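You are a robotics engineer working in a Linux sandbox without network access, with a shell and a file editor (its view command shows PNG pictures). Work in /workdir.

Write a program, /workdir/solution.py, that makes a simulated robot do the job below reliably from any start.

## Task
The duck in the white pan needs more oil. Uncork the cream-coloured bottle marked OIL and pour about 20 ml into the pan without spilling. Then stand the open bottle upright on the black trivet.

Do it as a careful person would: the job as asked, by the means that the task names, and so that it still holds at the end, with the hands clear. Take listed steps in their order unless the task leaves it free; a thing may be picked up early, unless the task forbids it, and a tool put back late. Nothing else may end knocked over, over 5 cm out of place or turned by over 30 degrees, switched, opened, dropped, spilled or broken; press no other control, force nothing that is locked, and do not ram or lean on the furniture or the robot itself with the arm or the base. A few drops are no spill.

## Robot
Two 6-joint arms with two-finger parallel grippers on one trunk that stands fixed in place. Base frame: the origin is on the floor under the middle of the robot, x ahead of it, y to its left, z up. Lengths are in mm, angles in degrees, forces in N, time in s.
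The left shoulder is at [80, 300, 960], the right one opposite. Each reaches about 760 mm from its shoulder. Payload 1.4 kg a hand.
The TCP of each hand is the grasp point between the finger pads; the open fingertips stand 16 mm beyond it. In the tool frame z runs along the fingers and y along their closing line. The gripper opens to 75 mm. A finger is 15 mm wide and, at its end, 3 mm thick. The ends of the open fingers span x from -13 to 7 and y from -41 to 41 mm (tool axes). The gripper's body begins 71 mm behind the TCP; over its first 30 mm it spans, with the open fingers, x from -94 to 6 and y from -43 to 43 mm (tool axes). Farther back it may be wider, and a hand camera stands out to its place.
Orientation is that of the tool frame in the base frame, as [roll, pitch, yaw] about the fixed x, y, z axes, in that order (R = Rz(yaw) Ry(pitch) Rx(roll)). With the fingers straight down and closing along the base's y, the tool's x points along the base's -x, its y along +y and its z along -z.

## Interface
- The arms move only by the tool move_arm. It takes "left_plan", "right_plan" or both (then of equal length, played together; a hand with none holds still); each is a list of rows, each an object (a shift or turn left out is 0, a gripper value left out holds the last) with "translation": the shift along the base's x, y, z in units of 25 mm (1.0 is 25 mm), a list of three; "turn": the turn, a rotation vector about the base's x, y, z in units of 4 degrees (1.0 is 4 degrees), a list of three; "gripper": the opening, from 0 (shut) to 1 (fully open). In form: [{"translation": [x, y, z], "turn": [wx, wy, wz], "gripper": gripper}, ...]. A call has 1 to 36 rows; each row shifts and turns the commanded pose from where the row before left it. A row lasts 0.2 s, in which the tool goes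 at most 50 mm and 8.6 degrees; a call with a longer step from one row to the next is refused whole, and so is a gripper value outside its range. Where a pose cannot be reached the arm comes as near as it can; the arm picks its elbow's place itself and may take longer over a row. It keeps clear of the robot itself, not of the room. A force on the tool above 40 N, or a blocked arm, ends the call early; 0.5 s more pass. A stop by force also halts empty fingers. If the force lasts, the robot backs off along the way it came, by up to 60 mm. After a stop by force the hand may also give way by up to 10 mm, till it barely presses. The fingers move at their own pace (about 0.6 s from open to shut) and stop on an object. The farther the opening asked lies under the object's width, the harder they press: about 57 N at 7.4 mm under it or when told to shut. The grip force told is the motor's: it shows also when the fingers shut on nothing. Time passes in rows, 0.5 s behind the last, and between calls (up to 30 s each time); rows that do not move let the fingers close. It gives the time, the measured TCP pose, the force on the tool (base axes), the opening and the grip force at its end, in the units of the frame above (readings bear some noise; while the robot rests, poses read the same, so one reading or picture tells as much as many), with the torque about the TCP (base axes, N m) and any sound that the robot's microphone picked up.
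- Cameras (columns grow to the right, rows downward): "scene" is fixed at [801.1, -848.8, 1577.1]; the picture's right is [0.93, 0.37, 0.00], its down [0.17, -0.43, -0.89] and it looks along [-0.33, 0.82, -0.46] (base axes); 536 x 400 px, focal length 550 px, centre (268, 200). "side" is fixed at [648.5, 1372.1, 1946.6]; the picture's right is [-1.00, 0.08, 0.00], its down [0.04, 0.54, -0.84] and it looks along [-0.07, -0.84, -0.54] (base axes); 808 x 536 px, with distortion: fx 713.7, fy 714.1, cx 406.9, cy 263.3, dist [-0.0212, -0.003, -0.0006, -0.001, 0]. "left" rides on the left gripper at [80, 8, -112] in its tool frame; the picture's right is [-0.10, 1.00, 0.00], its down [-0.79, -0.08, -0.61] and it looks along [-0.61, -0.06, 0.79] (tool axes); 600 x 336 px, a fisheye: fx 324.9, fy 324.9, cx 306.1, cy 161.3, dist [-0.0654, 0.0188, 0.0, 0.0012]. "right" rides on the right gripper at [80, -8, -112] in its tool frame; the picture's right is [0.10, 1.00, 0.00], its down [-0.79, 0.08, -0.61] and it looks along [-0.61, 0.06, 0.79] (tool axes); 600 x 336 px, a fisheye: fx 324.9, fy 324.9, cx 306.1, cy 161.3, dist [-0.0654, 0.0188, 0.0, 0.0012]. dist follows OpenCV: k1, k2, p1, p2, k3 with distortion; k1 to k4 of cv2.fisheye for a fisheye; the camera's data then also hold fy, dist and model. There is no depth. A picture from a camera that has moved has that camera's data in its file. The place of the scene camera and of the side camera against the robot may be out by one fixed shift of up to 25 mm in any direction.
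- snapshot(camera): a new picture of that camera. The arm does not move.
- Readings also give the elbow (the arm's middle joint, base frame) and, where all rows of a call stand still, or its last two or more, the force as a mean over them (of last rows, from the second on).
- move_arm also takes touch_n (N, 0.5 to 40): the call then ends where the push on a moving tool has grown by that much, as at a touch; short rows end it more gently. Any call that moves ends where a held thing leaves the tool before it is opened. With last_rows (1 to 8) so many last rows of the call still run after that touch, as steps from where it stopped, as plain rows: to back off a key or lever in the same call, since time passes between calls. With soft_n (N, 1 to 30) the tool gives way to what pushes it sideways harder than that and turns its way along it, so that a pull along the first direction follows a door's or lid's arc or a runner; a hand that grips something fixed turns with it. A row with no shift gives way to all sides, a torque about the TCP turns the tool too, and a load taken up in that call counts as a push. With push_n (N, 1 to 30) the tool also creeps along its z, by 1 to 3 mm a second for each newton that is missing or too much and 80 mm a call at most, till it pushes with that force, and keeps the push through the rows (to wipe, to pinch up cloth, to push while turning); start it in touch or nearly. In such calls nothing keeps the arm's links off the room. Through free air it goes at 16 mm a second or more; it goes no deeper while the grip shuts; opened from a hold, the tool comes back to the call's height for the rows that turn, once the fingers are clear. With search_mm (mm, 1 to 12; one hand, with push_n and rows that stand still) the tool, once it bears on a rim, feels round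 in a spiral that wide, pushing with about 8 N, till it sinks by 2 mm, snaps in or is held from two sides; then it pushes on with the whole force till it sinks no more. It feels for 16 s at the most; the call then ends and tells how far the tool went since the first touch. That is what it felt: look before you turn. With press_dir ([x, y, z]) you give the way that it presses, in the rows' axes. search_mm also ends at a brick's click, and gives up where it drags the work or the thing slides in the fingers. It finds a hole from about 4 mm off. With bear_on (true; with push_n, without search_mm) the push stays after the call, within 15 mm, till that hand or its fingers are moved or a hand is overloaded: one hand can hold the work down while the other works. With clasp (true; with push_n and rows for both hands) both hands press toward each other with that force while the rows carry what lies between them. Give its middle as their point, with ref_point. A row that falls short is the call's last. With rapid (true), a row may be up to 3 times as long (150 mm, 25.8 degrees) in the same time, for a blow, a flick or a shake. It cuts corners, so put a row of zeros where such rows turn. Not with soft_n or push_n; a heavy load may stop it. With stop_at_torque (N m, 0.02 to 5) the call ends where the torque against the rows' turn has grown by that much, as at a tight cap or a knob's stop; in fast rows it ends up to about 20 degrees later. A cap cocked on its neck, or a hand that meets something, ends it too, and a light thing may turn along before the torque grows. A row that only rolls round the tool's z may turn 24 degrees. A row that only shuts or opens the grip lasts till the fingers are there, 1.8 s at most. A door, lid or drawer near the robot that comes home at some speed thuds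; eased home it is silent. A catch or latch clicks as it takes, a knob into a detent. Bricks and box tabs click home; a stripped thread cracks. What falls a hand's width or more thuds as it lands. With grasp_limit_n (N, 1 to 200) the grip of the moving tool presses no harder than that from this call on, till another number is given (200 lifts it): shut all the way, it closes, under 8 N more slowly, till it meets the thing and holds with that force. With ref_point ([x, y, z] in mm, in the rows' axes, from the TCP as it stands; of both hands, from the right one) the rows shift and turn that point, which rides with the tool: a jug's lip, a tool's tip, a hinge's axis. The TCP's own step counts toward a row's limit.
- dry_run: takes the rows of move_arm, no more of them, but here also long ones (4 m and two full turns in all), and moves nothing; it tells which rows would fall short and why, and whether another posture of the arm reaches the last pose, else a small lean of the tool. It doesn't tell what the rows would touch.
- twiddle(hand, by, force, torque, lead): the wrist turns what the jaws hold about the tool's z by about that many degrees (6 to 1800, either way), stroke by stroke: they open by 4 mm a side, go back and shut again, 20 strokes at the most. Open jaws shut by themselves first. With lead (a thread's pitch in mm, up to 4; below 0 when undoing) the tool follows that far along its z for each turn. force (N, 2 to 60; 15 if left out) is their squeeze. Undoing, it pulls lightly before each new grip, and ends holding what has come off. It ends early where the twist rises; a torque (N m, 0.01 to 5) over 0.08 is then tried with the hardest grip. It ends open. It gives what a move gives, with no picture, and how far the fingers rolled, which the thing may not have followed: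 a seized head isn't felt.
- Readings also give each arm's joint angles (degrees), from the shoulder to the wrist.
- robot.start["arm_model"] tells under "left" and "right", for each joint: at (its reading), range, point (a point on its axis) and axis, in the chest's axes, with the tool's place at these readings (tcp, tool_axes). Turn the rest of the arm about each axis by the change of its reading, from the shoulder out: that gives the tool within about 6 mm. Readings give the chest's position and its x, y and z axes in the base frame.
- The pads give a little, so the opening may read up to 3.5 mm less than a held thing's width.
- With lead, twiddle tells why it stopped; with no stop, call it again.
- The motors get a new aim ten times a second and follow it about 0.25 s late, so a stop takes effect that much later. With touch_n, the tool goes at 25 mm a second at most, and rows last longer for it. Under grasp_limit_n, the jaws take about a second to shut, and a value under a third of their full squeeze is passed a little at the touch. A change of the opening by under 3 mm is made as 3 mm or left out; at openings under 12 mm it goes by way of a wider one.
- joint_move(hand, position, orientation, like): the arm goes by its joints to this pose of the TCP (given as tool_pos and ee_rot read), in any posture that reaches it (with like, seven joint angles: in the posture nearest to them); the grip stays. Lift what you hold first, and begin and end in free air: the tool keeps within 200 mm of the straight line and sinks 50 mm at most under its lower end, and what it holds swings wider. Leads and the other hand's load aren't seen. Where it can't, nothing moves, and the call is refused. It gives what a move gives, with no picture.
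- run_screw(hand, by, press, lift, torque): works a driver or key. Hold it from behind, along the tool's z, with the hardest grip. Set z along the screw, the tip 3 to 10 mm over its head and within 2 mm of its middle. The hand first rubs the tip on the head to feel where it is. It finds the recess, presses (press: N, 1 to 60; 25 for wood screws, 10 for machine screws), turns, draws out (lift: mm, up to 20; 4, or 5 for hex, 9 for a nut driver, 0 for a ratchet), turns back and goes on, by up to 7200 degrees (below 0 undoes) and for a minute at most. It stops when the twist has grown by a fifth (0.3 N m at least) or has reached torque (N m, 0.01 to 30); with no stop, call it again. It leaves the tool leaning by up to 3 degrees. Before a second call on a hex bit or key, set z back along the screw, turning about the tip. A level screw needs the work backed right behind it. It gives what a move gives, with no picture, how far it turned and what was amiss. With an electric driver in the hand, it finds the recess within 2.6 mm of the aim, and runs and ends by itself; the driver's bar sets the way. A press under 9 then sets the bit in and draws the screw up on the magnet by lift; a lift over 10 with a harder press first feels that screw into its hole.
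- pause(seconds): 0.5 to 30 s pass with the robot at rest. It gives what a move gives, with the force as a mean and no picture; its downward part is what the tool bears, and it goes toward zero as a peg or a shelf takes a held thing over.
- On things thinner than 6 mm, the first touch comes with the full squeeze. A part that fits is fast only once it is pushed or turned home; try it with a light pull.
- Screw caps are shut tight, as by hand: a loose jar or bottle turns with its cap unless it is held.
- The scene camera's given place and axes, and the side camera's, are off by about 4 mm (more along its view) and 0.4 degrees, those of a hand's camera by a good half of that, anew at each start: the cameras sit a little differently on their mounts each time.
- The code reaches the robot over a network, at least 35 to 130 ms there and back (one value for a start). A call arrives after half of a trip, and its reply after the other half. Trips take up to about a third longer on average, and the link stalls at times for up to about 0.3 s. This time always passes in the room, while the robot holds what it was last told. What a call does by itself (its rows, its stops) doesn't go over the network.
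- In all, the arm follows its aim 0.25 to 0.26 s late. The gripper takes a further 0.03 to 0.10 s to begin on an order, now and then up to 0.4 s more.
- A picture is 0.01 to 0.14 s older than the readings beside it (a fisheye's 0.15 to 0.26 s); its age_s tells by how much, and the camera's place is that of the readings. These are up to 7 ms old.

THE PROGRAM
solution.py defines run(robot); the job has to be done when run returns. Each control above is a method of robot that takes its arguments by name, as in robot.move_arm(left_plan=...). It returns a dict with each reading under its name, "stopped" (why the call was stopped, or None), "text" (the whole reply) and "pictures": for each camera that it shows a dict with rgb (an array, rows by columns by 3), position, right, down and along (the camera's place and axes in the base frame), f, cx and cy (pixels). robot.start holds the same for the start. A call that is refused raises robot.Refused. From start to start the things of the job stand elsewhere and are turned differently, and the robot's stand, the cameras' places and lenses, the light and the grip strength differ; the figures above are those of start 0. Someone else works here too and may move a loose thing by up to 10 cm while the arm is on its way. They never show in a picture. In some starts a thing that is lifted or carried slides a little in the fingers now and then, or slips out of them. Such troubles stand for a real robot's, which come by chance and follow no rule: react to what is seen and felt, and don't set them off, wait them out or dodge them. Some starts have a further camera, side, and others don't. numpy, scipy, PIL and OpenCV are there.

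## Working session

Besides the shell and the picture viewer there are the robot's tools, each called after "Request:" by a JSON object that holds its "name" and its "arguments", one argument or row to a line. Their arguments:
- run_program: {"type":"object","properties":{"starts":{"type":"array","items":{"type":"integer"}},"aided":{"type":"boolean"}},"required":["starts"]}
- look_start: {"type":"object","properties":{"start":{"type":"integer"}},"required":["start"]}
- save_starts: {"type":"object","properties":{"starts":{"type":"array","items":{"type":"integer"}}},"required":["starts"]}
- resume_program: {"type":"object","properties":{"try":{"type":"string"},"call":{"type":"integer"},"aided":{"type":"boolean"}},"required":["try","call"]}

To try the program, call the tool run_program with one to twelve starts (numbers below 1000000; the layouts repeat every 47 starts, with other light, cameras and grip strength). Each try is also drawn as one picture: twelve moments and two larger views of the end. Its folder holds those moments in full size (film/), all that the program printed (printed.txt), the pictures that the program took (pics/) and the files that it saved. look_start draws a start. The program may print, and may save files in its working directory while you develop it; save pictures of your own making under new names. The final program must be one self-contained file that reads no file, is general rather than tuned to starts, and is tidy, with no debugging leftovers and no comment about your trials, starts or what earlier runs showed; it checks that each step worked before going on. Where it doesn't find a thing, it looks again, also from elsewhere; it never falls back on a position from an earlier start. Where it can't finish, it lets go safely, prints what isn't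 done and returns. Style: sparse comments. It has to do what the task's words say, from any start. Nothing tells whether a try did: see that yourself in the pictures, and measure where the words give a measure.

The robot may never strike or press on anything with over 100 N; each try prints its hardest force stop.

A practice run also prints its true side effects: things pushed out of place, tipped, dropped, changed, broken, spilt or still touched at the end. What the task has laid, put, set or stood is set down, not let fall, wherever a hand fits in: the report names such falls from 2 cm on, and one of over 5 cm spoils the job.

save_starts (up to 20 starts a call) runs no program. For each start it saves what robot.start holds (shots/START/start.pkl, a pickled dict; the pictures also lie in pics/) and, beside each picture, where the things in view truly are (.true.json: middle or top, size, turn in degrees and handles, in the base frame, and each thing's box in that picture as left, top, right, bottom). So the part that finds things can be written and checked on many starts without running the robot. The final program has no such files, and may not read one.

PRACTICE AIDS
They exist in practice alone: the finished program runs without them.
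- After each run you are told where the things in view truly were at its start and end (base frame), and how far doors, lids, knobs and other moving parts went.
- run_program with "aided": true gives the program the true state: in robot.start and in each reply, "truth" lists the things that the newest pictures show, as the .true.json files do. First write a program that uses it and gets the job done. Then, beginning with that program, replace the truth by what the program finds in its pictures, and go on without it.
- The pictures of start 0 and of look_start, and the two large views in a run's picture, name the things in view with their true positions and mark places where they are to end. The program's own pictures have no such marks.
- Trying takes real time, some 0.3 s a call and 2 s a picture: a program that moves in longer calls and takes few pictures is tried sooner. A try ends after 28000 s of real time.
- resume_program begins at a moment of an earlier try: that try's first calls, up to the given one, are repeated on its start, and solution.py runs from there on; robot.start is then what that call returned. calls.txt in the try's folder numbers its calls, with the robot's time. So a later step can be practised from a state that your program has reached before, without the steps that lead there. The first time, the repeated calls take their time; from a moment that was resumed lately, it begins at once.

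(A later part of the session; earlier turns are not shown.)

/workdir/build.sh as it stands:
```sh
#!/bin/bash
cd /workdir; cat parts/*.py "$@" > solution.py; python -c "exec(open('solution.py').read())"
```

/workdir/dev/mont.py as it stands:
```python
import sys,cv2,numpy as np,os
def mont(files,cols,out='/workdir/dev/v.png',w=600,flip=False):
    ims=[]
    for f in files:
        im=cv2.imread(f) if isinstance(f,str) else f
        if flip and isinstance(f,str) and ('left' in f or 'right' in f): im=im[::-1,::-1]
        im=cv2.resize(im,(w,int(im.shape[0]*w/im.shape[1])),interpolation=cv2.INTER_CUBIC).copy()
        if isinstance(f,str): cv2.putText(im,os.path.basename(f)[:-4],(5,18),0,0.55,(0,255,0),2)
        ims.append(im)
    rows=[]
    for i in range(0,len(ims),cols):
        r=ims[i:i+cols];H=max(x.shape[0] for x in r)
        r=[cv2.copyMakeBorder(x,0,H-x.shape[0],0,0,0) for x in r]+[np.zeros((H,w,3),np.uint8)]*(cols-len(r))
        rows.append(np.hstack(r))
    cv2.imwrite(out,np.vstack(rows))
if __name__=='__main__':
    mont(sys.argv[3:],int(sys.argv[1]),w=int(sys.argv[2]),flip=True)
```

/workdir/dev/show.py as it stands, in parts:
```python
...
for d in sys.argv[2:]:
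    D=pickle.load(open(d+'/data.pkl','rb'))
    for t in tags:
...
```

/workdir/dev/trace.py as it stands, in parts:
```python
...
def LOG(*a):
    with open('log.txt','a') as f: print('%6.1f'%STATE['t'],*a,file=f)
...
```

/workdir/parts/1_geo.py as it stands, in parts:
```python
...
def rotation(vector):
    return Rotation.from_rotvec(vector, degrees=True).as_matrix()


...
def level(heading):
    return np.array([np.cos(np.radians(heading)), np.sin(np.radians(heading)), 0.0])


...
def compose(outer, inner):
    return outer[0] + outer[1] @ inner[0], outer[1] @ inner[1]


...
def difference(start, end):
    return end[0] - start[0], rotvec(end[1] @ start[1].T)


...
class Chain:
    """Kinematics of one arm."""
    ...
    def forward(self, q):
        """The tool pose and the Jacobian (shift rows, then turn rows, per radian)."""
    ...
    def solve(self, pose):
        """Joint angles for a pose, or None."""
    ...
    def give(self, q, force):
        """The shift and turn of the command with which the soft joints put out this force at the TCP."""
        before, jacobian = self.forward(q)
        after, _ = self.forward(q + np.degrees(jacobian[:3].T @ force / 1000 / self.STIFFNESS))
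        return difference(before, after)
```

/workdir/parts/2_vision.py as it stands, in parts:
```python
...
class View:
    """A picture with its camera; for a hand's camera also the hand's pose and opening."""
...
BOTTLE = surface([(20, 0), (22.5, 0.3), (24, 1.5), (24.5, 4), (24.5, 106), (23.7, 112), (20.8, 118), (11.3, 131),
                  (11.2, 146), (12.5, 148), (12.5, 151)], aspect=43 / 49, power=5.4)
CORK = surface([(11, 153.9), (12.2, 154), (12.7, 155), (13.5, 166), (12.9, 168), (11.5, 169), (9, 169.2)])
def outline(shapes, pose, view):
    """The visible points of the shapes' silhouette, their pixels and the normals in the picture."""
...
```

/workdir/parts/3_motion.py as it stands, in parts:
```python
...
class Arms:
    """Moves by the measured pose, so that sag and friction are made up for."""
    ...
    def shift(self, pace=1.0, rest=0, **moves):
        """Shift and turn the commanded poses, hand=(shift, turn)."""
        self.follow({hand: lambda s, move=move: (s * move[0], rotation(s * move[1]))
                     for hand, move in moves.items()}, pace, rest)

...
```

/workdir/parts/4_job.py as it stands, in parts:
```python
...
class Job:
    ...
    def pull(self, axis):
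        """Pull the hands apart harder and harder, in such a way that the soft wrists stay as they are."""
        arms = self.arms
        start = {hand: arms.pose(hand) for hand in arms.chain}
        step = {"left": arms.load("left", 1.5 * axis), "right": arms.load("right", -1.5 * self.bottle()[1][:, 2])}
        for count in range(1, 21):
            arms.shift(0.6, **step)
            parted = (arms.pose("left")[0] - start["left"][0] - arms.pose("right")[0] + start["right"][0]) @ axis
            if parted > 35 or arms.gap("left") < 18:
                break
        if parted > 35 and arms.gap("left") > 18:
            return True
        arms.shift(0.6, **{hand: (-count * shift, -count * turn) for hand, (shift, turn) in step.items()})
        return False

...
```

```bash
cd /workdir; f=$(grep -l "heard: pop" runs/*/printed.txt); echo $f; grep -n -B28 -A6 "heard: pop" $f | cut -c1-220; d=$(dirname $f); sed -n '/^def run/,$p' $d/solution.py; grep -h -i "blocked" runs/0{03,04,05,06,07,08}*/printed.txt | cut -c1-200 | head
```

```text
runs/008_start1/printed.txt
35-cork [ 441.7  -41.5 1058.8] guess [ 442.4  -42.1 1057.5] q 0.95 dist 138.6
36-   TRUE [('oil bottle', [448.0, -43.0, 978.0], -35.0, 5), ('cork stopper', [441.0, -44.0, 1057.0], -35.0, 5)]
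37-grip left 38.7 [441.8, -40.1, 1060.6] [179.8, 54.8, 125.2] F [-4.1, 3.6, 0.6] T [-0.05, -0.11, -0.03] gap 24.6 52.1 q [38.2 16.2  0.  82.4 27.8 76.7 -9.7]
38-   TRUE [('oil bottle', [448.0, -43.0, 978.0], -35.0, 5), ('cork stopper', [441.0, -44.0, 1057.0], -35.0, 5)]
39- left 39.5 [441.6, -40.1, 1060.9] [-179.8, 54.1, 125.5] F [-4.3, 3.9, -2.5] T [-0.14, -0.16, -0.01] gap 24.6 51.3 q [38.2 16.7  0.  81.2 29.1 76.7 -9.7]
40- right 39.5 [450.3, -44.2, 985.8] [-152.8, 83.2, -96.9] F [-1.7, -1.3, 5.3] T [-0.19, 0.4, -0.04] gap 48.4 52.0 q [ 22.7   8.4   0.  136.2 -47.3  57.2  -7.1]
41- left 40.3 [441.1, -39.8, 1061.3] [-179.5, 53.2, 125.8] F [-3.7, 3.1, -4.0] T [-0.11, -0.18, -0.05] gap 24.6 51.8 q [38.3 17.3  0.  79.8 30.8 76.8 -9.7]
42- right 40.3 [450.0, -43.9, 985.8] [-152.6, 83.2, -96.6] F [-0.2, -0.2, 3.2] T [-0.16, 0.29, 0.02] gap 48.4 52.3 q [ 22.7   8.4   0.  136.2 -47.4  57.1  -7.1]
43- left 41.0 [441.1, -39.4, 1061.6] [-179.2, 52.4, 126.0] F [-4.0, 3.3, -5.1] T [-0.04, -0.19, 0.0] gap 24.6 51.8 q [38.2 17.9  0.  78.3 32.5 76.8 -9.8]
44- right 41.0 [449.9, -43.8, 985.8] [-152.6, 83.2, -96.6] F [-1.6, -0.4, 4.7] T [-0.19, 0.3, -0.05] gap 48.4 52.5 q [ 22.7   8.4   0.  136.2 -47.4  57.   -7.1]
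45- left 41.8 [440.3, -38.2, 1061.7] [-178.9, 51.4, 126.3] F [-3.1, 2.4, -4.9] T [-0.09, -0.24, 0.01] gap 24.6 52.0 q [38.2 18.5  0.  76.9 34.4 76.8 -9.9]
46- right 41.8 [449.6, -43.3, 985.8] [-152.6, 83.2, -96.4] F [-0.9, -0.4, 3.5] T [-0.15, 0.36, -0.1] gap 48.4 52.2 q [ 22.8   8.4   0.  136.2 -47.4  56.9  -7.1]
47- left 42.5 [439.8, -37.0, 1062.1] [-178.6, 50.3, 126.6] F [-5.3, 4.3, -5.9] T [-0.04, -0.19, -0.01] gap 24.6 52.3 q [38.2 19.1  0.  75.3 36.5 77.  -9.9]
48- right 42.5 [448.6, -42.4, 985.9] [-152.7, 83.2, -96.3] F [-2.3, -0.9, 5.0] T [-0.22, 0.22, -0.09] gap 48.4 52.6 q [ 22.8   8.4   0.  136.2 -47.4  56.7  -7.1]
49- left 43.3 [438.5, -36.2, 1063.1] [-178.5, 49.4, 126.6] F [-4.8, 3.8, -7.4] T [-0.04, -0.26, 0.02] gap 24.6 52.4 q [ 38.2  19.7   0.   73.6  38.5  77.1 -10.1]
50- right 43.3 [448.5, -41.5, 986.6] [-151.0, 83.4, -94.3] F [-1.9, 0.7, 4.1] T [-0.2, 0.32, -0.04] gap 48.4 51.8 q [ 22.9   8.4   0.  136.2 -47.6  56.6  -7.1]
51- left 44.0 [437.9, -35.6, 1065.2] [-178.8, 48.8, 126.4] F [-3.4, 3.8, -10.8] T [-0.04, -0.27, 0.0] gap 24.6 51.4 q [ 38.4  20.2   0.   72.1  40.1  77.4 -10.2]
52- right 44.0 [448.4, -40.9, 988.3] [-147.4, 83.6, -90.6] F [-2.3, 0.2, 4.7] T [-0.24, 0.29, -0.04] gap 48.4 52.1 q [ 22.9   8.4   0.  136.2 -48.1  56.5  -7.1]
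53- left 44.8 [438.1, -34.7, 1068.0] [-178.8, 48.1, 126.3] F [-4.7, 4.7, -11.3] T [-0.06, -0.3, -0.06] gap 24.6 52.2 q [ 38.3  20.9   0.   70.1  42.2  77.5 -10.5]
54- right 44.8 [448.9, -40.4, 990.8] [-141.8, 83.8, -84.9] F [-1.6, -0.6, 4.8] T [-0.25, 0.34, -0.03] gap 48.4 51.7 q [ 22.9   8.4   0.  136.2 -48.8  56.4  -7.1]
55- left 45.7 [437.9, -34.0, 1070.6] [-178.9, 47.2, 126.2] F [-7.9, 6.5, -14.6] T [-0.02, -0.36, -0.08] gap 24.6 52.2 q [ 38.3  21.8   0.   67.8  44.5  77.6 -10.7]
56- right 45.7 [449.4, -39.8, 993.3] [-136.3, 84.0, -79.4] F [-1.2, -0.1, 4.3] T [-0.28, 0.43, 0.0] gap 48.4 51.7 q [ 22.9   8.4   0.  136.2 -49.4  56.3  -7. ]
57- left 46.5 [437.8, -33.4, 1073.6] [-179.0, 46.6, 126.2] F [-5.2, 4.2, -12.5] T [0.02, -0.41, -0.06] gap 24.6 51.8 q [ 38.3  22.4   0.   65.8  46.4  77.8 -10.8]
58- right 46.5 [449.7, -39.3, 995.9] [-130.1, 84.2, -73.2] F [-2.2, 0.5, 3.3] T [-0.21, 0.36, 0.02] gap 48.4 51.9 q [ 22.9   8.4   0.  136.2 -50.1  56.2  -6.9]
59- left 47.2 [437.3, -32.9, 1076.2] [-178.9, 46.0, 126.3] F [-1.4, 2.4, -11.4] T [0.01, -0.39, -0.05] gap 24.6 52.1 q [ 38.4  23.2   0.   63.6  48.4  78.  -10.8]
60- right 47.2 [450.4, -39.0, 998.1] [-125.2, 84.3, -68.3] F [-1.1, -0.6, 3.0] T [-0.21, 0.34, 0.03] gap 48.4 52.0 q [ 22.9   8.4   0.  136.1 -50.6  56.2  -6.8]
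61- left 48.1 [437.9, -32.1, 1080.4] [-179.2, 45.4, 126.1] F [5.9, -4.1, -4.9] T [0.16, -0.18, -0.03] gap 24.6 51.2 q [ 38.4  24.1   0.   61.   50.7  78.2 -11.1]
62- right 48.1 [451.2, -38.4, 1001.7] [-116.9, 84.4, -60.0] F [-1.6, -0.3, 4.0] T [-0.23, 0.29, 0.02] gap 48.3 52.0 q [ 23.    8.4   0.  136.  -51.3  56.1  -6.7]
63:   ! None ['heard: pop']
64- left 48.9 [443.6, -40.4, 1122.1] [179.9, 52.2, 125.3] F [2.0, -1.2, -0.4] T [0.1, 0.02, 0.01] gap 24.6 51.9 q [ 38.3  23.1   0.   56.6  49.2  77.3 -10.2]
65- right 48.9 [449.4, -41.0, 986.7] [-147.5, 83.6, -90.9] F [-1.0, 0.3, 4.3] T [-1.12, 0.82, -0.12] gap 48.3 51.7 q [ 22.9   8.7   0.  136.2 -48.5  56.7  -7. ]
66-   TRUE [('oil bottle', [446.0, -40.0, 979.0], -34.0, 5), ('cork stopper', [444.0, -47.0, 1119.0], -34.0, 13)]
def run(robot):
    b=B(robot); T=robot.start['truth']; bt=thing(T,'oil bottle'); c=np.array(bt['centre'])
    def tr(): print('   TRUE',[(t['name'],t['centre'],t['yaw'],t['tilt']) for t in b.truth if t['name'] in('oil bottle','cork stopper')])
    h='right'; ck=np.r_[c[:2],1061]
    b.go(h,[330,-380,1100],hand_R(0,50))
    b.go(h,[310,-250,1100],hand_R(0,35))
    R=hand_R(-6,12); d=np.array([np.cos(np.radians(-6)),np.sin(np.radians(-6)),0])
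    tp=c-60*d; tp[2]=1000
    b.go(h,tp,R,fix=1,hold=1); P=cork_quick(b.snap(h),ck)
    g=P-[0,0,77]
    b.go(h,g-50*d,R); b.go(h,g,R,fix=1,mm=10)
    b.rel(h,grip=0,hold=4); b.st(h,'grip')
    b.go(h,g+[0,0,25],R,mm=10,fix=1); b.st(h,'lifted')
    S=np.array([440,-50,g[2]+20]); b.go(h,S,hand_R(55,12),mm=15,fix=1); b.st(h,'station')
    for i in range(9):
        b.rel(h,[0,0,-6]); b.st(h,'down')
    ck=b.pose(h)[0]+[0,0,77]
    h='left'
    R=hand_R(-55,35); d=np.r_[R[:2,2]/np.linalg.norm(R[:2,2]),0]
    b.go(h,ck-80*d+[0,0,10],R,fix=1,hold=1,grip=0.7); P=cork_quick(b.snap(h),ck); tr()
    b.go(h,P-35*d,R,fix=1,hold=1,mm=10); P=cork_quick(b.snap(h),P)
    b.go(h,P+[0,0,3]-2*d,R,fix=2,hold=1,mm=8); P=cork_quick(b.snap(h),P); tr()
    b.rel(h,grip=0,hold=4); b.st(h,'grip'); b.snap(h); tr()
    for i in range(16):
        b.rel(h,[0,0,6]); b.st(h); b.st('right')
        if b.pose(h)[0][2]>P[2]+45: break
    b.snap('right');b.snap('left');b.snap('side'); tr()
```

View /workdir/runs/014_start0/film.png

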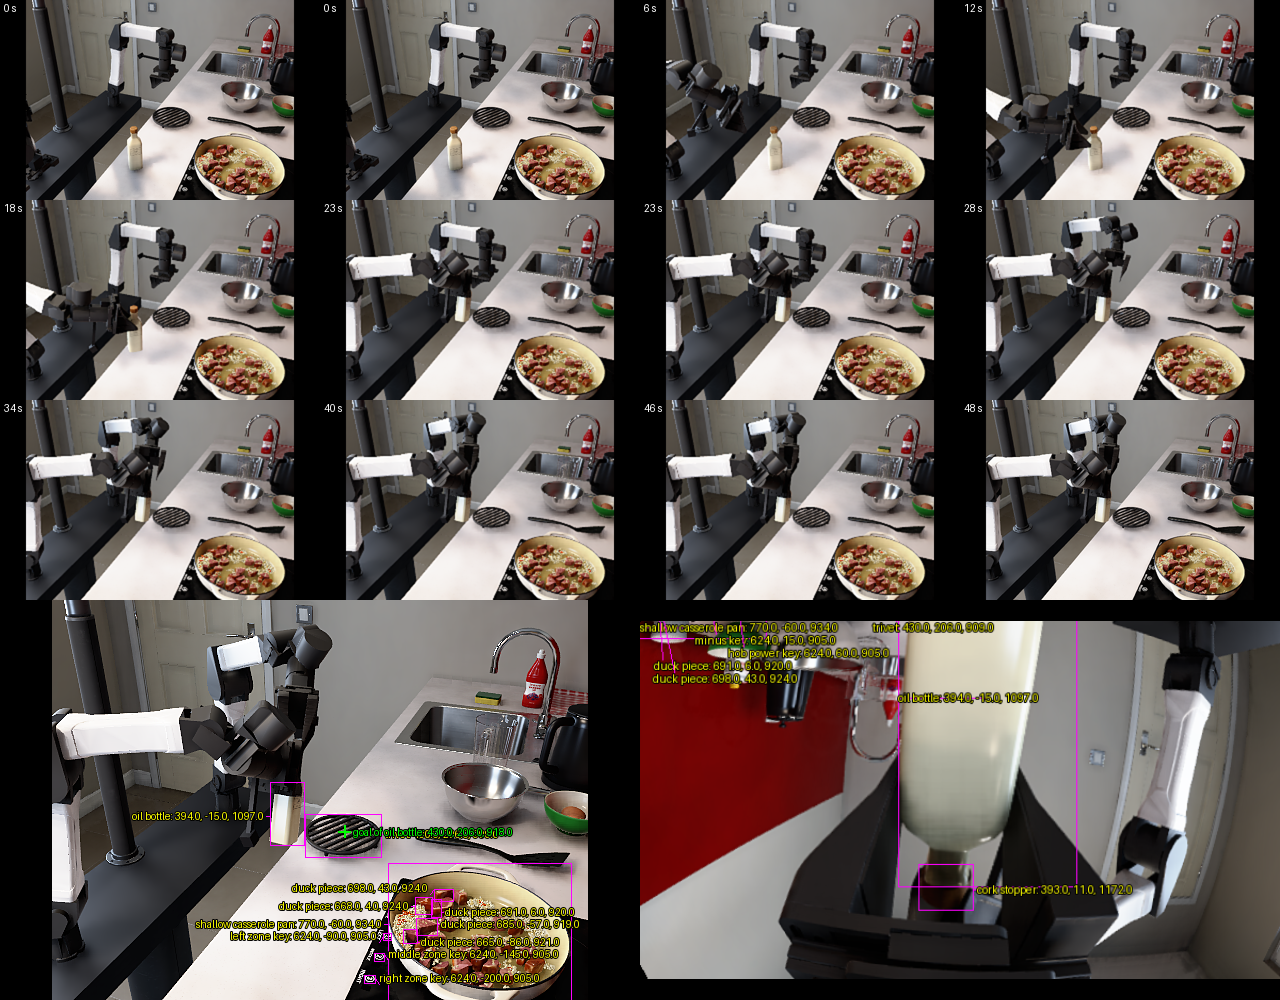

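```bash
cd /workdir; python - <<'E'
s=open('parts/4_job.py').read()
s=s.replace('''1.5 * axis), "right": arms.load("right", -1.5 *''','''axis), "right": arms.load("right", -''').replace("range(1, 21):\n            arms.shift(0.6, **step)","range(1, 31):\n            arms.shift(**step)")
open('parts/4_job.py','w').write(s)
E
./build.sh dev/trace.py
cat > dev/lib.py <<'E'
import sys,pickle,glob,time,json,os
sys.path.insert(0,'/workdir/dev')
exec(open('/workdir/parts/1_geo.py').read()); exec(open('/workdir/parts/2_vision.py').read())
from mont import mont
np.set_printoptions(precision=1,suppress=True,linewidth=200)
def thing(T,name):
    L=[t for t in T or [] if t['name']==name and 'centre' in t]
    return L[0] if L else None
def draw(view,shapes,pose,label='',size=300,col=(0,255,0),flip=True,tall=2):
    px=outline(shapes,pose,view)[1] if pose else []
    if len(px)==0: px=view.middle[None]
    c=(px.min(0)+px.max(0))/2; h=max(np.ptp(px,axis=0).max()*0.6,20); k=size*tall/(2*h)
    M=np.array([[k,0,size/2-k*c[0]],[0,k,size*tall/2-k*c[1]]])
    im=cv2.warpAffine(view.rgb[:,:,::-1].astype(np.uint8),M,(size,int(tall*size)),flags=cv2.INTER_CUBIC)
    for p in px@M[:,:2].T+M[:,2]: cv2.circle(im,tuple(int(round(x)) for x in p),1,col,-1)
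    if flip and view.hand is not None: im=im[::-1,::-1].copy()
    for i,l in enumerate(label.split('\n')): cv2.putText(im,l,(3,16+18*i),0,0.5,(255,0,255),2)
    return im
def load(d):
    D=pickle.load(open(d+'/data.pkl','rb'))
    for k,v in D.items(): v['view']=View(v['pic'],v['hand'],v['gap'])
    return D
def calls(pattern,name):
    for d in sorted(glob.glob('/workdir/runs/'+pattern)):
        if not os.path.exists(d+'/data.pkl'): continue
        for k,v in load(d).items():
            for c in v.get('calls',[]):
                if c[0]==name: yield os.path.basename(d).replace('start','s')+':%s'%k,v,c[1],c[2]
E
cat > dev/fits.py <<'E'
from lib import *
ims=[]
for name in sys.argv[2].split(','):
  for tag,v,a,r in calls(sys.argv[1],name):
    pose=compose(v['view'].hand,r[1]) if name=='measure_held' else r[1]
    if len(sys.argv)>3 and r[0]>float(sys.argv[3]): continue
    ims.append(draw(v['view'],[BOTTLE,CORK] if name in('search_bottle','measure_corked') else [BOTTLE],pose,f'{tag}\n{r[0]:.2f}',240,tall=1.6))
mont(ims[:32],min(8,len(ims)),w=240)
E
python dev/fits.py '014*' measure_held,measure_outline
```

```text
(no output)
```

View /workdir/dev/v.png

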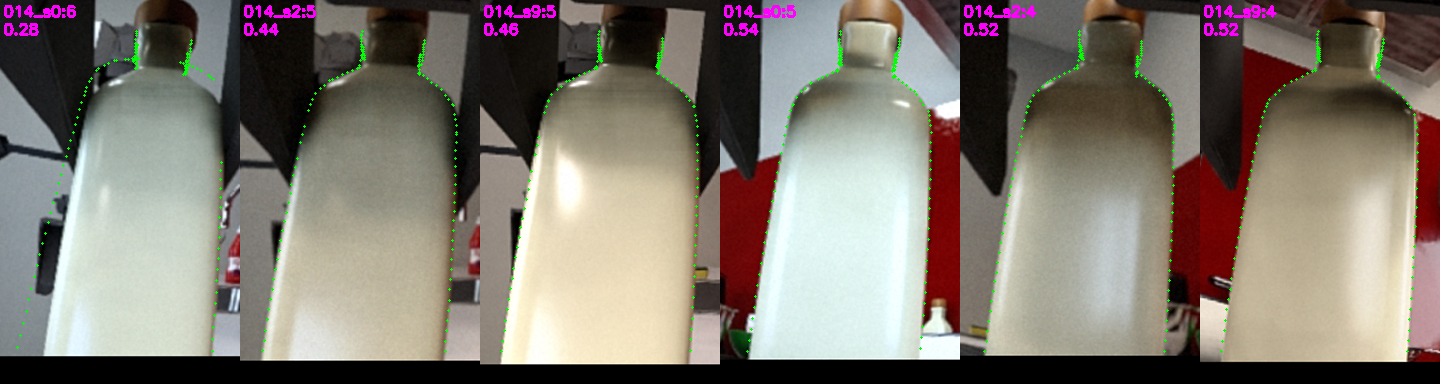

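Request:
{"name": "run_program", "arguments": {
  "starts": [0,2],
  "aided": true
}}

```text
start 0: the program ran to its end; ended at 51 s after 44 calls; force stops 0; side effects: oil is still touched; oil/cap is still touched; picture: runs/015_start0/film.png
truly, at the start (base frame, mm): oil bottle middle [420.0, -154.0, 976.0], turned 37.0 degrees; shallow casserole pan middle [770.0, -60.0, 934.0], turned -90.0 degrees; trivet top [430.0, 206.0, 918.0], turned -119.0 degrees; trivet middle [430.0, 206.0, 909.0], turned -119.0 degrees; cork stopper middle [420.0, -154.0, 1055.0], turned 37.0 degrees; hob power key middle [624.0, 60.0, 905.0], slid to -0.0 (shut 0.0, open 2.0); top drawer unit drawer middle [640.0, 400.0, 777.0], slid to 0.0 (shut 0.0, open 635.0); slotted turner middle [758.0, 267.0, 916.0], turned -2.0 degrees; steel mixing bowl middle [715.0, 450.0, 950.0], turned -90.0 degrees; minus key middle [624.0, 15.0, 905.0], slid to -0.0 (shut 0.0, open 2.0)
truly, at the end (base frame, mm): oil bottle middle [394.0, -17.0, 1095.0], turned 87.0 degrees; shallow casserole pan middle [770.0, -60.0, 934.0], turned -90.0 degrees; trivet top [430.0, 206.0, 918.0], turned -119.0 degrees; cork stopper middle [392.0, 8.0, 1170.0], turned 89.0 degrees; trivet middle [430.0, 206.0, 909.0], turned -119.0 degrees; plus key middle [624.0, -25.0, 905.0], slid to -0.0 (shut 0.0, open 2.0); minus key middle [624.0, 15.0, 905.0], slid to -0.0 (shut 0.0, open 2.0); left zone key middle [624.0, -90.0, 905.0], slid to -0.0 (shut 0.0, open 2.0); hob power key middle [624.0, 60.0, 905.0], slid to -0.0 (shut 0.0, open 2.0); duck piece middle [668.0, 4.0, 924.0], turned -90.0 degrees; middle zone key middle [624.0, -145.0, 905.0], slid to -0.0 (shut 0.0, open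 2.0); duck piece middle [665.0, -86.0, 921.0], turned -90.0 degrees; duck piece middle [685.0, -57.0, 919.0], turned -90.0 degrees; duck piece middle [691.0, 6.0, 920.0], turned -90.0 degrees; right zone key middle [624.0, -200.0, 905.0], slid to -0.0 (shut 0.0, open 2.0); duck piece middle [698.0, 43.0, 924.0], turned -90.0 degrees
truly, parts that move: hob power key slides from 0 (shut) to 2 (open) mm: -0 at the start, -0 to -0 on the way, -0 at the end; top drawer unit drawer slides from 0 (shut) to 635 (open) mm: 0 at the start, 0 to 0 on the way, 0 at the end; minus key slides from 0 (shut) to 2 (open) mm: -0 at the start, -0 to -0 on the way, -0 at the end; right zone key slides from 0 (shut) to 2 (open) mm: -0 at the start, -0 to -0 on the way, -0 at the end; middle zone key slides from 0 (shut) to 2 (open) mm: -0 at the start, -0 to -0 on the way, -0 at the end; left zone key slides from 0 (shut) to 2 (open) mm: -0 at the start, -0 to -0 on the way, -0 at the end; plus key slides from 0 (shut) to 2 (open) mm: -0 at the start, -0 to -0 on the way, -0 at the end
Not done: a move was stopped: stopped in row 1 (left hand): the arm was blocked; the commanded pose is now the measured one

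start 2: the program ran to its end; ended at 91 s after 80 calls; force stops 0; side effects: none; picture: runs/015_start2/film.png
truly, at the start (base frame, mm): oil bottle middle [441.0, -26.0, 976.0], turned 151.0 degrees; shallow casserole pan middle [770.0, -60.0, 934.0], turned -90.0 degrees; trivet top [417.0, 137.0, 918.0], turned 106.0 degrees; trivet middle [417.0, 137.0, 909.0], turned 106.0 degrees; cork stopper middle [441.0, -26.0, 1055.0], turned 151.0 degrees; hob power key middle [624.0, 60.0, 905.0], slid to -0.0 (shut 0.0, open 2.0); top drawer unit drawer middle [640.0, 400.0, 777.0], slid to 0.0 (shut 0.0, open 635.0); slotted turner middle [758.0, 267.0, 916.0], turned -2.0 degrees; steel mixing bowl middle [715.0, 450.0, 950.0], turned -90.0 degrees; minus key middle [624.0, 15.0, 905.0], slid to -0.0 (shut 0.0, open 2.0)
truly, at the end (base frame, mm): oil bottle middle [418.0, 145.0, 994.0], turned 141.0 degrees; shallow casserole pan middle [770.0, -60.0, 934.0], turned -90.0 degrees; trivet top [417.0, 137.0, 918.0], turned 106.0 degrees; trivet middle [417.0, 137.0, 909.0], turned 106.0 degrees; cork stopper middle [440.0, 343.0, 913.0], turned -108.0 degrees; hob power key middle [624.0, 60.0, 905.0], slid to -0.0 (shut 0.0, open 2.0); minus key middle [624.0, 15.0, 905.0], slid to -0.0 (shut 0.0, open 2.0); plus key middle [624.0, -25.0, 905.0], slid to -0.0 (shut 0.0, open 2.0); duck piece middle [668.0, 4.0, 924.0], turned -90.0 degrees; left zone key middle [624.0, -90.0, 905.0], slid to -0.0 (shut 0.0, open 2.0); duck piece middle [691.0, 6.0, 920.0], turned -90.0 degrees; duck piece middle [698.0, 43.0, 924.0], turned -90.0 degrees; duck piece middle [665.0, -86.0, 921.0], turned -90.0 degrees; duck piece middle [685.0, -57.0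, 919.0], turned -90.0 degrees; middle zone key middle [624.0, -145.0, 905.0], slid to -0.0 (shut 0.0, open 2.0); duck piece middle [706.0, 16.0, 920.0], turned -90.0 degrees
truly, parts that move: hob power key slides from 0 (shut) to 2 (open) mm: -0 at the start, -0 to -0 on the way, -0 at the end; top drawer unit drawer slides from 0 (shut) to 635 (open) mm: 0 at the start, 0 to 0 on the way, 0 at the end; minus key slides from 0 (shut) to 2 (open) mm: -0 at the start, -0 to -0 on the way, -0 at the end; left zone key slides from 0 (shut) to 2 (open) mm: -0 at the start, -0 to -0 on the way, -0 at the end; middle zone key slides from 0 (shut) to 2 (open) mm: -0 at the start, -0 to -0 on the way, -0 at the end; plus key slides from 0 (shut) to 2 (open) mm: -0 at the start, -0 to -0 on the way, -0 at the end; right zone key slides from 0 (shut) to 2 (open) mm: -0 at the start, -0 to -0 on the way, -0 at the end
```

```bash
cd /workdir; sed -n '/> pull/,$p' runs/015_start0/log.txt | cut -c1-150 | tail -12; sed -n '/> pull/,$p' runs/015_start2/log.txt | cut -c1-170 | tail -n +20
```

```text
  46.2      right [ 400.1  -22.1 1116. ] head 86 pitch 29.1 gap 42.8 F [3.2, 2.0, 4.4] q [ 25.  12.  74.  52.  40. -41.]
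  47.0      left [ 380.2   18.2 1210.6] head -71 pitch 22.5 gap 24.8 F [-2.9, 0.8, -8.9] q [ 28.   3.  70.  46.  51. -16.]
  47.0      right [ 400.4  -22.1 1115.6] head 86 pitch 29.0 gap 42.8 F [0.8, 1.9, 5.0] q [ 25.  12.  75.  52.  40. -41.]
  47.8      left [ 380.3   18.2 1210.9] head -71 pitch 22.5 gap 24.8 F [0.2, -1.8, -7.4] q [ 28.   3.  70.  46.  51. -16.]
  47.8      right [ 400.7  -22.5 1115.2] head 86 pitch 29.2 gap 42.8 F [0.8, 1.3, 4.1] q [ 25.  12.  75.  52.  40. -41.]
  48.6      left [ 380.4   17.8 1210.9] head -71 pitch 22.4 gap 24.8 F [4.8, -2.1, -3.0] q [ 28.   3.  70.  46.  51. -16.]
  48.6      right [ 400.7  -23.  1114.4] head 86 pitch 29.4 gap 42.8 F [-2.0, 2.2, 2.5] q [ 25.  12.  74.  52.  40. -41.]
  49.4      left [ 380.9   17.6 1211.3] head -71 pitch 22.3 gap 24.8 F [-1.6, -1.3, -10.0] q [ 28.   3.  70.  46.  51. -16.]
  49.4      right [ 401.1  -23.5 1114.1] head 86 pitch 29.5 gap 42.8 F [-0.6, 4.1, 5.5] q [ 25.  12.  74.  53.  40. -41.]
  51.0    ! stopped in row 1 (left hand): the arm was blocked; the commanded pose is now the measured one ['stopped in row 1 (left hand): the arm was 
  51.0      left [ 380.3   17.4 1208.6] head -71 pitch 22.8 gap 24.8 F [-2.9, 0.6, -4.2] q [ 28.   4.  70.  46.  51. -16.]
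  51.0      right [ 400.4  -21.5 1116.1] head 86 pitch 28.8 gap 42.8 F [-0.5, -0.2, -0.4] q [ 25.  12.  75.  52.  40. -41.]
  42.6      left [ 403.     6.9 1189. ] head -78 pitch 29.9 gap 24.9 F [-4.4, 1.6, -8.9] q [ 28.  20.  47.  65.  48. -18.]
  42.6      right [ 402.8  -21.2 1113.9] head 86 pitch 29.0 gap 48.6 F [-2.4, 1.2, 3.8] q [ 25.  13.  74.  52.  40. -41.]
  43.4      left [ 403.4    7.1 1189. ] head -78 pitch 29.9 gap 24.9 F [-6.7, 0.6, -11.4] q [ 28.  20.  47.  65.  48. -18.]
  43.4      right [ 403.1  -21.2 1113.6] head 86 pitch 29.0 gap 48.6 F [2.6, 1.5, 8.9] q [ 25.  13.  74.  52.  40. -41.]
  44.3      left [ 403.6    7.  1188.8] head -77 pitch 29.9 gap 24.9 F [-10.8, 3.3, -17.1] q [ 28.  20.  47.  65.  49. -18.]
  44.3      right [ 403.3  -21.1 1112.9] head 86 pitch 29.0 gap 48.6 F [-4.8, -0.2, 5.2] q [ 25.  13.  74.  52.  40. -42.]
  45.1      left [ 404.9    7.4 1189.2] head -77 pitch 29.9 gap 24.9 F [-5.3, 1.2, -12.3] q [ 28.  20.  47.  64.  49. -18.]
  45.1      right [ 404.6  -20.8 1112.7] head 86 pitch 28.9 gap 48.6 F [0.5, 1.5, 9.6] q [ 25.  13.  74.  52.  40. -41.]
  45.9      left [ 405.8    7.7 1188.5] head -77 pitch 29.9 gap 24.9 F [-4.8, -1.2, -11.1] q [ 28.  20.  47.  64.  49. -18.]
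  45.9      right [ 405.1  -20.6 1111.2] head 86 pitch 29.0 gap 48.6 F [-1.2, 1.1, 9.1] q [ 25.  13.  74.  52.  40. -41.]
  46.8    ! None ['heard: pop']
  46.8      left [ 414.4    6.4 1243.4] head -73 pitch 21.0 gap 24.9 F [-0.5, -1.3, -1.8] q [ 27.  18.  44.  57.  48. -18.]
  46.8      right [ 397.   -42.5 1041.6] head 90 pitch 40.9 gap 48.6 F [0.6, 0.9, -1.9] q [ 25.  18.  77.  59.  47. -40.]
  46.8 < pull True
  46.8 < uncork None
  46.8 > put_cork_down
  48.4    ! None ['left hand out of reach, approached as far as the arm can: row 5 (row 5: joint 4 at its end (1 is at the shoulder); short by 6.0 mm and 2.0 degrees)']
  48.4      left [ 399.    64.5 1252.6] head -66 pitch 29.7 gap 24.9 F [-2.4, 0.5, -2.6] q [ 23.  25.  19.  84.  54. -24.]
  48.4      right [ 409.8  -90.7 1065.9] head 63 pitch 29.4 gap 48.6 F [6.0, 0.5, 1.1] q [ 18.  -4. 106.  26.  52. -20.]
  48.4 > find_trivet
  51.4      left [ 237.3  247.3 1108.8] head -17 pitch 54.4 gap 24.9 F [0.9, -1.1, 4.8] q [ 16. -33. 101.  77.  90.  -1.]
  51.4   see find_trivet 7 left (0.992 [425.5 141.5 922. ]) true [417.0, 137.0, 909.0] yaw 106.0 tilt 0
  51.4 < find_trivet view7
  51.4   see clutter 7 left 0.009 
  51.4   see clutter 7 left 0.009 
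  51.4   see clutter 7 left 0.009 
  51.4   see clutter 7 left 0.010 
  51.4   see clutter 7 left 0.009 
  51.4   see clutter 7 left 0.009 
  51.4   see clutter 7 left 0.009 
  51.4   see clutter 7 left 0.009 
  51.4   see clutter 7 left 0.009 
  54.0      left [ 431.8  339.5 1008.2] head 6 pitch 48.8 gap 24.9 F [-2.7, 0.6, -0.1] q [ -6.  -5. 110.  34.  90.  -0.]
  55.8      left [438.8 342.1 962.8] head 6 pitch 47.0 gap 24.9 F [0.4, -2.0, 2.0] q [ -6.  -4. 120.  21.  90.   0.]
  57.0      left [435.7 342.1 955.2] head 7 pitch 47.8 gap 24.9 F [0.5, -0.3, 1.7] q [ -6.  -3. 121.  20.  90.   0.]
  57.0 > lower left 70
  57.8      left [436.4 342.  950.9] head 7 pitch 47.7 gap 24.9 F [0.6, -0.6, 2.8] q [ -6.  -3. 122.  19.  90.   0.]
  58.6      left [435.7 342.  944.2] head 7 pitch 47.8 gap 24.9 F [2.3, 0.1, 2.5] q [ -6.  -3. 123.  18.  90.   0.]
  59.4      left [435.7 342.1 938.5] head 7 pitch 47.8 gap 24.9 F [-0.5, 0.3, 2.5] q [ -6.  -2. 124.  16.  90.   0.]
  60.2      left [436.3 342.5 932.6] head 7 pitch 47.8 gap 24.9 F [-0.4, -0.8, 3.5] q [ -6.  -2. 125.  15.  90.   0.]
  61.0      left [435.6 342.3 925.7] head 7 pitch 47.9 gap 24.9 F [0.4, 0.3, 2.1] q [ -6.  -1. 126.  13.  90.   0.]
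  61.9      left [438.1 342.7 924.7] head 7 pitch 47.1 gap 24.9 F [-0.7, 0.0, 5.1] q [ -6.  -1. 127.  12.  90.   0.]
  62.6      left [438.6 342.2 924.5] head 7 pitch 46.8 gap 24.9 F [-0.6, -1.0, 7.6] q [ -6.  -1. 127.  11.  90.   0.]
  63.5      left [438.8 342.9 923.7] head 7 pitch 46.5 gap 24.9 F [-3.8, -0.7, 9.9] q [ -6.  -1. 127.  10.  90.   0.]
  63.5 < lower None
  63.5 > grip left 60
  64.7 < grip 59.700
  66.7      left [ 411.   342.3 1001.2] head 8 pitch 50.0 gap 60.0 F [-0.8, 0.9, -3.2] q [ -7.  -9. 114.  34.  91.   0.]
  66.7 > grip left 75
  68.1 < grip 75.000
  68.1 > find_trivet
  70.5      left [ 253.4  241.  1111.3] head -17 pitch 58.0 gap 75.0 F [1.0, 2.0, -2.8] q [ 17. -26.  96.  78.  90.   0.]
  70.5   see find_trivet 8 left (0.993 [422.8 139.5 922.7]) true [417.0, 137.0, 909.0] yaw 106.0 tilt 0
  70.5 < find_trivet view8
  70.5 < put_cork_down None
  70.5 > pour
  70.5 < pour None
  70.5 > stand_on_trivet
  70.5 > check_hold
  70.5   see measure_held 9 right (0.387 <[93.2 -0.  25.8] z[-55.7  -0.3] h90>) true [403.0, -91.0, 1046.0] yaw 149.0 tilt 18
  70.5 < check_hold None
  70.5 > find_trivet
  70.5   see find_trivet 10 left (0.995 [422.6 139.6 922.9]) true [417.0, 137.0, 909.0] yaw 106.0 tilt 0
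  70.5 < find_trivet view10
  73.7      right [ 419.4  134.2 1100. ] head 50 pitch 15.8 gap 48.6 F [-5.9, -9.1, -8.1] q [51. 16. 89.  1. 91. -2.]
  75.3      right [ 421.5  136.4 1058.5] head 49 pitch 12.8 gap 48.6 F [-0.8, 0.1, 0.1] q [ 51.  17. 100. -14.  91.  -0.]
  76.5      right [ 419.5  137.6 1050.3] head 50 pitch 13.1 gap 48.6 F [-3.1, -1.9, -2.0] q [ 51.  17. 101. -16.  90.   0.]
  76.5   see find_trivet 11 left (0.884 [426.7 137.7 920.8]) true [417.0, 137.0, 909.0] yaw 106.0 tilt 0
  76.5   see measure_outline 11 left (0.411 <[426.7 142.1 952.6] z[2.  1.4] h141>) true [419.0, 141.0, 1026.0] yaw 141.0 tilt 2
  76.5 > lower right 70
  78.0      right [ 418.3  138.7 1045.8] head 50 pitch 13.1 gap 48.6 F [0.7, -0.5, -3.1] q [ 51.  18. 102. -16.  91.   0.]
  78.8      right [ 418.9  136.8 1038.3] head 50 pitch 13.4 gap 48.6 F [1.5, 0.4, 0.5] q [ 51.  18. 103. -18.  90.   0.]
  79.5      right [ 419.3  137.9 1032.1] head 50 pitch 13.2 gap 48.6 F [0.5, 1.0, 0.6] q [ 51.  18. 104. -19.  91.   0.]
  80.4      right [ 419.2  137.6 1026.1] head 50 pitch 13.2 gap 48.6 F [-0.3, -0.1, 0.8] q [ 51.  19. 105. -20.  91.   0.]
  81.2      right [ 419.4  136.9 1020.5] head 50 pitch 13.1 gap 48.6 F [-0.1, 0.1, 0.4] q [ 51.  19. 106. -22.  90.   0.]
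  82.0      right [ 420.6  138.5 1018.7] head 50 pitch 12.1 gap 48.6 F [0.8, 0.5, 0.8] q [ 51.  20. 107. -24.  90.   0.]
  82.8      right [ 420.2  139.5 1018. ] head 50 pitch 11.8 gap 48.6 F [-1.0, 0.8, 1.3] q [ 51.  20. 107. -25.  91.   0.]
  83.6      right [ 420.7  139.  1017.9] head 50 pitch 11.4 gap 48.6 F [0.3, -0.2, 1.8] q [ 51.  20. 107. -26.  90.   0.]
  83.6 < lower None
  84.6      right [ 420.6  138.9 1017.4] head 50 pitch 11.5 gap 48.6 F [-1.1, 0.2, 2.1] q [ 51.  20. 107. -26.  90.   0.]
  84.6 > grip right 75
  86.6 < grip 75.000
  87.8      right [ 408.9  122.6 1029.7] head 51 pitch 15.1 gap 75.0 F [3.6, 5.0, 0.0] q [ 50.  15. 107. -17.  90.   0.]
  89.5      right [ 383.3   89.6 1072.2] head 51 pitch 29.0 gap 75.0 F [-3.5, -3.3, -4.1] q [50. 10. 92. 17. 90.  0.]
  90.9      right [ 363.4   68.4 1131.5] head 51 pitch 37.0 gap 75.0 F [-3.4, -5.3, -5.7] q [50. 13. 69. 45. 90.  0.]
  90.9   see find_trivet 12 left (0.874 [424.6 137.8 921.8]) true [417.0, 137.0, 909.0] yaw 106.0 tilt 0
  90.9   see measure_outline 12 left (0.590 <[428.  145.9 920.7] z[-0.6  2. ] h140>) true [418.0, 145.0, 994.0] yaw 141.0 tilt 0
  90.9 < stand_on_trivet None
```

```bash
cd /workdir; cat runs/015_start0/calls.txt | cut -c1-130 | sed -n 28,50p
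cat > dev/exp1.py <<'E'

def _run(robot):
    arms=Arms(robot)
    u=rotation(20*level(177))[:,2]
    def test(name,step,n=40):
        p0={h:arms.pose(h) for h in step}
        for i in range(1,n+1):
            r=robot.move_arm(**{h+'_plan':[{"translation":(d/25).tolist(),"turn":(w/4).tolist()}] for h,(d,w) in step.items()})
            if r['stopped'] or 'pop' in r['text']: break
            arms.reading=r
        LOG(name,'step',i,r['stopped'] and r['stopped'][:45])
        for h in step:
            d,w=difference(p0[h],arms.pose(h)); LOG('   ',h,'lag before',(i-1)*step[h][0]-d,np.linalg.norm((i-1)*step[h][0]-d).round(),(i-1)*step[h][1]-w,np.linalg.norm((i-1)*step[h][1]-w).round(),'F',arms.reading[h+'_contact_force'])
        arms.reading=r
        if not r['stopped']: arms.shift(**{h:(-i*d,-i*w) for h,(d,w) in step.items()})
    Z=np.zeros(3)
    ff=lambda f:{'left':arms.load('left',f*u),'right':arms.load('right',-f*u)}
    test('push ff',ff(-1))
    test('push ff again',ff(-1))
    test('push ff small',ff(-.4),60)
    test('push shift only',{'left':(-5*u,Z),'right':(5*u,Z)})
    test('pull ff small',ff(.4),60)
E
./build.sh dev/trace.py dev/exp1.py
```

```text
28 35.0 s move_arm
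29 35.1 s snapshot
30 37.0 s move_arm
31 38.0 s move_arm
32 39.6 s move_arm
33 41.0 s move_arm
34 41.8 s move_arm
35 42.6 s move_arm
36 43.5 s move_arm
37 44.5 s move_arm
38 45.3 s move_arm
39 46.2 s move_arm
40 47.0 s move_arm
41 47.8 s move_arm
42 48.6 s move_arm
43 49.4 s move_arm
44 51.0 s move_arm
```

Request:
{"name": "resume_program", "arguments": {
  "try": "runs/015_start0",
  "call": 33,
  "aided": true
}}

```text
start 0: the program ran to its end; ended at 141 s after 120 calls; force stops 1, the hardest at 40 N; side effects: oil is still touched; oil/cap is still touched; picture: runs/016_start0/film.png
truly, at the start (base frame, mm): oil bottle middle [420.0, -154.0, 976.0], turned 37.0 degrees; shallow casserole pan middle [770.0, -60.0, 934.0], turned -90.0 degrees; trivet top [430.0, 206.0, 918.0], turned -119.0 degrees; trivet middle [430.0, 206.0, 909.0], turned -119.0 degrees; cork stopper middle [420.0, -154.0, 1055.0], turned 37.0 degrees; hob power key middle [624.0, 60.0, 905.0], slid to -0.0 (shut 0.0, open 2.0); top drawer unit drawer middle [640.0, 400.0, 777.0], slid to 0.0 (shut 0.0, open 635.0); slotted turner middle [758.0, 267.0, 916.0], turned -2.0 degrees; steel mixing bowl middle [715.0, 450.0, 950.0], turned -90.0 degrees; minus key middle [624.0, 15.0, 905.0], slid to -0.0 (shut 0.0, open 2.0)
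truly, at the end (base frame, mm): oil bottle middle [467.0, -6.0, 1046.0], turned 75.0 degrees; shallow casserole pan middle [770.0, -60.0, 934.0], turned -90.0 degrees; trivet top [430.0, 206.0, 918.0], turned -119.0 degrees; cork stopper middle [481.0, 11.0, 1122.0], turned 105.0 degrees; plus key middle [624.0, -25.0, 905.0], slid to -0.0 (shut 0.0, open 2.0); minus key middle [624.0, 15.0, 905.0], slid to -0.0 (shut 0.0, open 2.0); hob power key middle [624.0, 60.0, 905.0], slid to -0.0 (shut 0.0, open 2.0); left zone key middle [624.0, -90.0, 905.0], slid to -0.0 (shut 0.0, open 2.0); duck piece middle [668.0, 4.0, 924.0], turned -90.0 degrees; duck piece middle [665.0, -86.0, 921.0], turned -90.0 degrees; middle zone key middle [624.0, -145.0, 905.0], slid to -0.0 (shut 0.0, open 2.0); duck piece middle [685.0, -57.0, 919.0], turned -90.0 degrees; duck piece middle [691.0, 6.0, 920.0], turned -90.0 degrees; trivet middle [430.0, 206.0, 909.0], turned -119.0 degrees; duck piece middle [698.0, 43.0, 924.0], turned -90.0 degrees; duck piece middle [706.0, 16.0, 920.0], turned -90.0 degrees
truly, parts that move: hob power key slides from 0 (shut) to 2 (open) mm: -0 at the start, -0 to -0 on the way, -0 at the end; top drawer unit drawer slides from 0 (shut) to 635 (open) mm: 0 at the start, 0 to 0 on the way, 0 at the end; minus key slides from 0 (shut) to 2 (open) mm: -0 at the start, -0 to -0 on the way, -0 at the end; right zone key slides from 0 (shut) to 2 (open) mm: -0 at the start, -0 to -0 on the way, -0 at the end; middle zone key slides from 0 (shut) to 2 (open) mm: -0 at the start, -0 to -0 on the way, -0 at the end; left zone key slides from 0 (shut) to 2 (open) mm: -0 at the start, -0 to -0 on the way, -0 at the end; plus key slides from 0 (shut) to 2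 (open) mm: -0 at the start, -0 to -0 on the way, -0 at the end
```

```bash
cd /workdir; grep -v '^ *[0-9.]* *!' runs/016*/log.txt | cut -c1-200
```

```text
  57.0 push ff step 19 stopped in row 1 (right hand): the arm was bl
  57.0     left lag before [-28.4  -0.2 -87.7] 92.0 [10.3 18.  -1.7] 21.0 F [0.3, 8.5, 15.6]
  57.0     right lag before [-11.8  32.7 107. ] 112.0 [ 15.8 -18.1  11.4] 27.0 F [0.9, -9.4, -15.2]
  74.5 push ff again step 21 stopped in row 1 (left hand): the arm was blo
  74.5     left lag before [-40.9  -1.2 -91.7] 100.0 [10.2 19.9 -2.8] 23.0 F [-1.0, 9.4, 15.0]
  74.5     right lag before [-14.9  31.1 126.6] 131.0 [ 15.9 -21.7  12.4] 30.0 F [-2.2, -11.3, -16.9]
 114.9 push ff small step 49 stopped in row 1 (left hand): the arm was blo
 114.9     left lag before [-39.9  -1.3 -87.7] 96.0 [ 9.6 19.  -2.3] 21.0 F [0.3, 8.1, 16.1]
 114.9     right lag before [ -9.9  32.8 128.8] 133.0 [ 15.7 -21.9  10.9] 29.0 F [-4.8, -8.7, -18.8]
 129.5 push shift only step 18 stopped in row 1 (right hand): the force on t
 129.5     left lag before [-23.9 -21.3 -90.1] 96.0 [11.   6.9 -7. ] 15.0 F [2.4, 16.1, 16.7]
 129.5     right lag before [-27.6  37.8  59.7] 76.0 [ 9.  -0.8  2.6] 9.0 F [-17.6, -20.2, -26.3]
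 140.7 pull ff small step 13 stopped in row 1 (left hand): the arm was blo
 140.7     left lag before [ 4.5 -1.1 41. ] 41.0 [-3.5 -6.7  0.4] 8.0 F [-1.9, 1.8, 0.3]
 140.7     right lag before [ -4.4 -13.9 -21.1] 26.0 [-5.   3.2 -2. ] 6.0 F [7.3, 3.4, 7.1]
```

```bash
cd /workdir; cat > dev/t9.py <<'E'
from lib import *
st=pickle.load(open('shots/0/start.pkl','rb')); L,R=Chain(st,'left'),Chain(st,'right')
def lag(ch,q,d,w,name):
    q=np.array(q,float); p=ch.forward(q)[0]; qc=ch.solve((p[0]+d,rotation(w)@p[1])); print(name,np.linalg.norm(d).round(),np.linalg.norm(w).round(),None if qc is None else qc-q)
ql=[28,4,70,46,51,-16]; qr=[25,12,75,52,40,-41]
lag(L,ql,[-28.4,-.2,-87.7],[10.3,18,-1.7],'L ok')
lag(R,qr,[-11.8,32.7,107],[15.8,-18.1,11.4],'R block (+offset)')
lag(L,ql,[-40.9,-1.2,-91.7],[10.2,19.9,-2.8],'L block')
lag(R,qr,[-14.9,31.1,126.6],[15.9,-21.7,12.4],'R ok')
lag(L,ql,[-23.9,-21.3,-90.1],[11,6.9,-7],'L ok shift')
u=rotation(24*level(177))[:,2]
g=L.give(np.array(ql,float),u); lag(L,ql,10*g[0],10*g[1],'s0 pull 10'); lag(L,ql,11*g[0],11*g[1],'s0 pull 11')
q=np.array([26,18,53,59,46,-16.]); g=L.give(q,u); lag(L,q,13.5*g[0],13.5*g[1],'s2 13.5'); lag(L,q,15*g[0],15*g[1],'s2 15')
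E
python dev/t9.py; grep '!' runs/016*/log.txt | cut -c1-400
```

```text
L ok 92.0 21.0 [ 2.1  4.7  4.5 11.4  0.5  0.1]
R block (+offset) 113.0 27.0 [  1.5  -2.9  -7.  -11.6 -11.6  -2. ]
L block 100.0 23.0 [ 2.7  3.5  6.8 11.6 -0.7  0.7]
R ok 131.0 30.0 [  1.7  -2.5 -11.8  -8.2 -11.4  -4.8]
L ok shift 96.0 15.0 [ 5.6  3.8  7.6  4.5  2.5 -7. ]
s0 pull 10 58.0 13.0 [-1.  -2.3 -2.4 -7.8 -0.5 -0.1]
s0 pull 11 64.0 14.0 [-1.1 -2.5 -2.7 -8.7 -0.5 -0.1]
s2 13.5 66.0 14.0 [-1.5 -3.2 -3.3 -8.  -2.2  0.7]
s2 15 74.0 16.0 [-1.6 -3.4 -3.7 -9.  -2.5  0.9]
  57.0    ! stopped in row 1 (right hand): the arm was blocked; the commanded pose is now the measured one ['stopped in row 1 (right hand): the arm was blocked; the commanded pose is now the measured one']
  74.5    ! stopped in row 1 (left hand): the arm was blocked (arm near the other arm); the commanded pose is now the measured one ['stopped in row 1 (left hand): the arm was blocked (arm near the other arm); the commanded pose is now the measured one']
 114.9    ! stopped in row 1 (left hand): the arm was blocked (arm near the other arm); the commanded pose is now the measured one ['stopped in row 1 (left hand): the arm was blocked (arm near the other arm); the commanded pose is now the measured one']
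 129.5    ! stopped in row 1 (right hand): the force on the tool passed its limit at 40 N (the readings are from after the stop) (hand on the other arm); the commanded pose is now the measured one ['stopped in row 1 (right hand): the force on the tool passed its limit at 40 N (the readings are from after the stop) (hand on the other arm); the commanded pose is now the measured one']
 140.7    ! stopped in row 1 (left hand): the arm was blocked (hand on the other arm); the commanded pose is now the measured one ['stopped in row 1 (left hand): the arm was blocked (hand on the other arm); the commanded pose is now the measured one']
```

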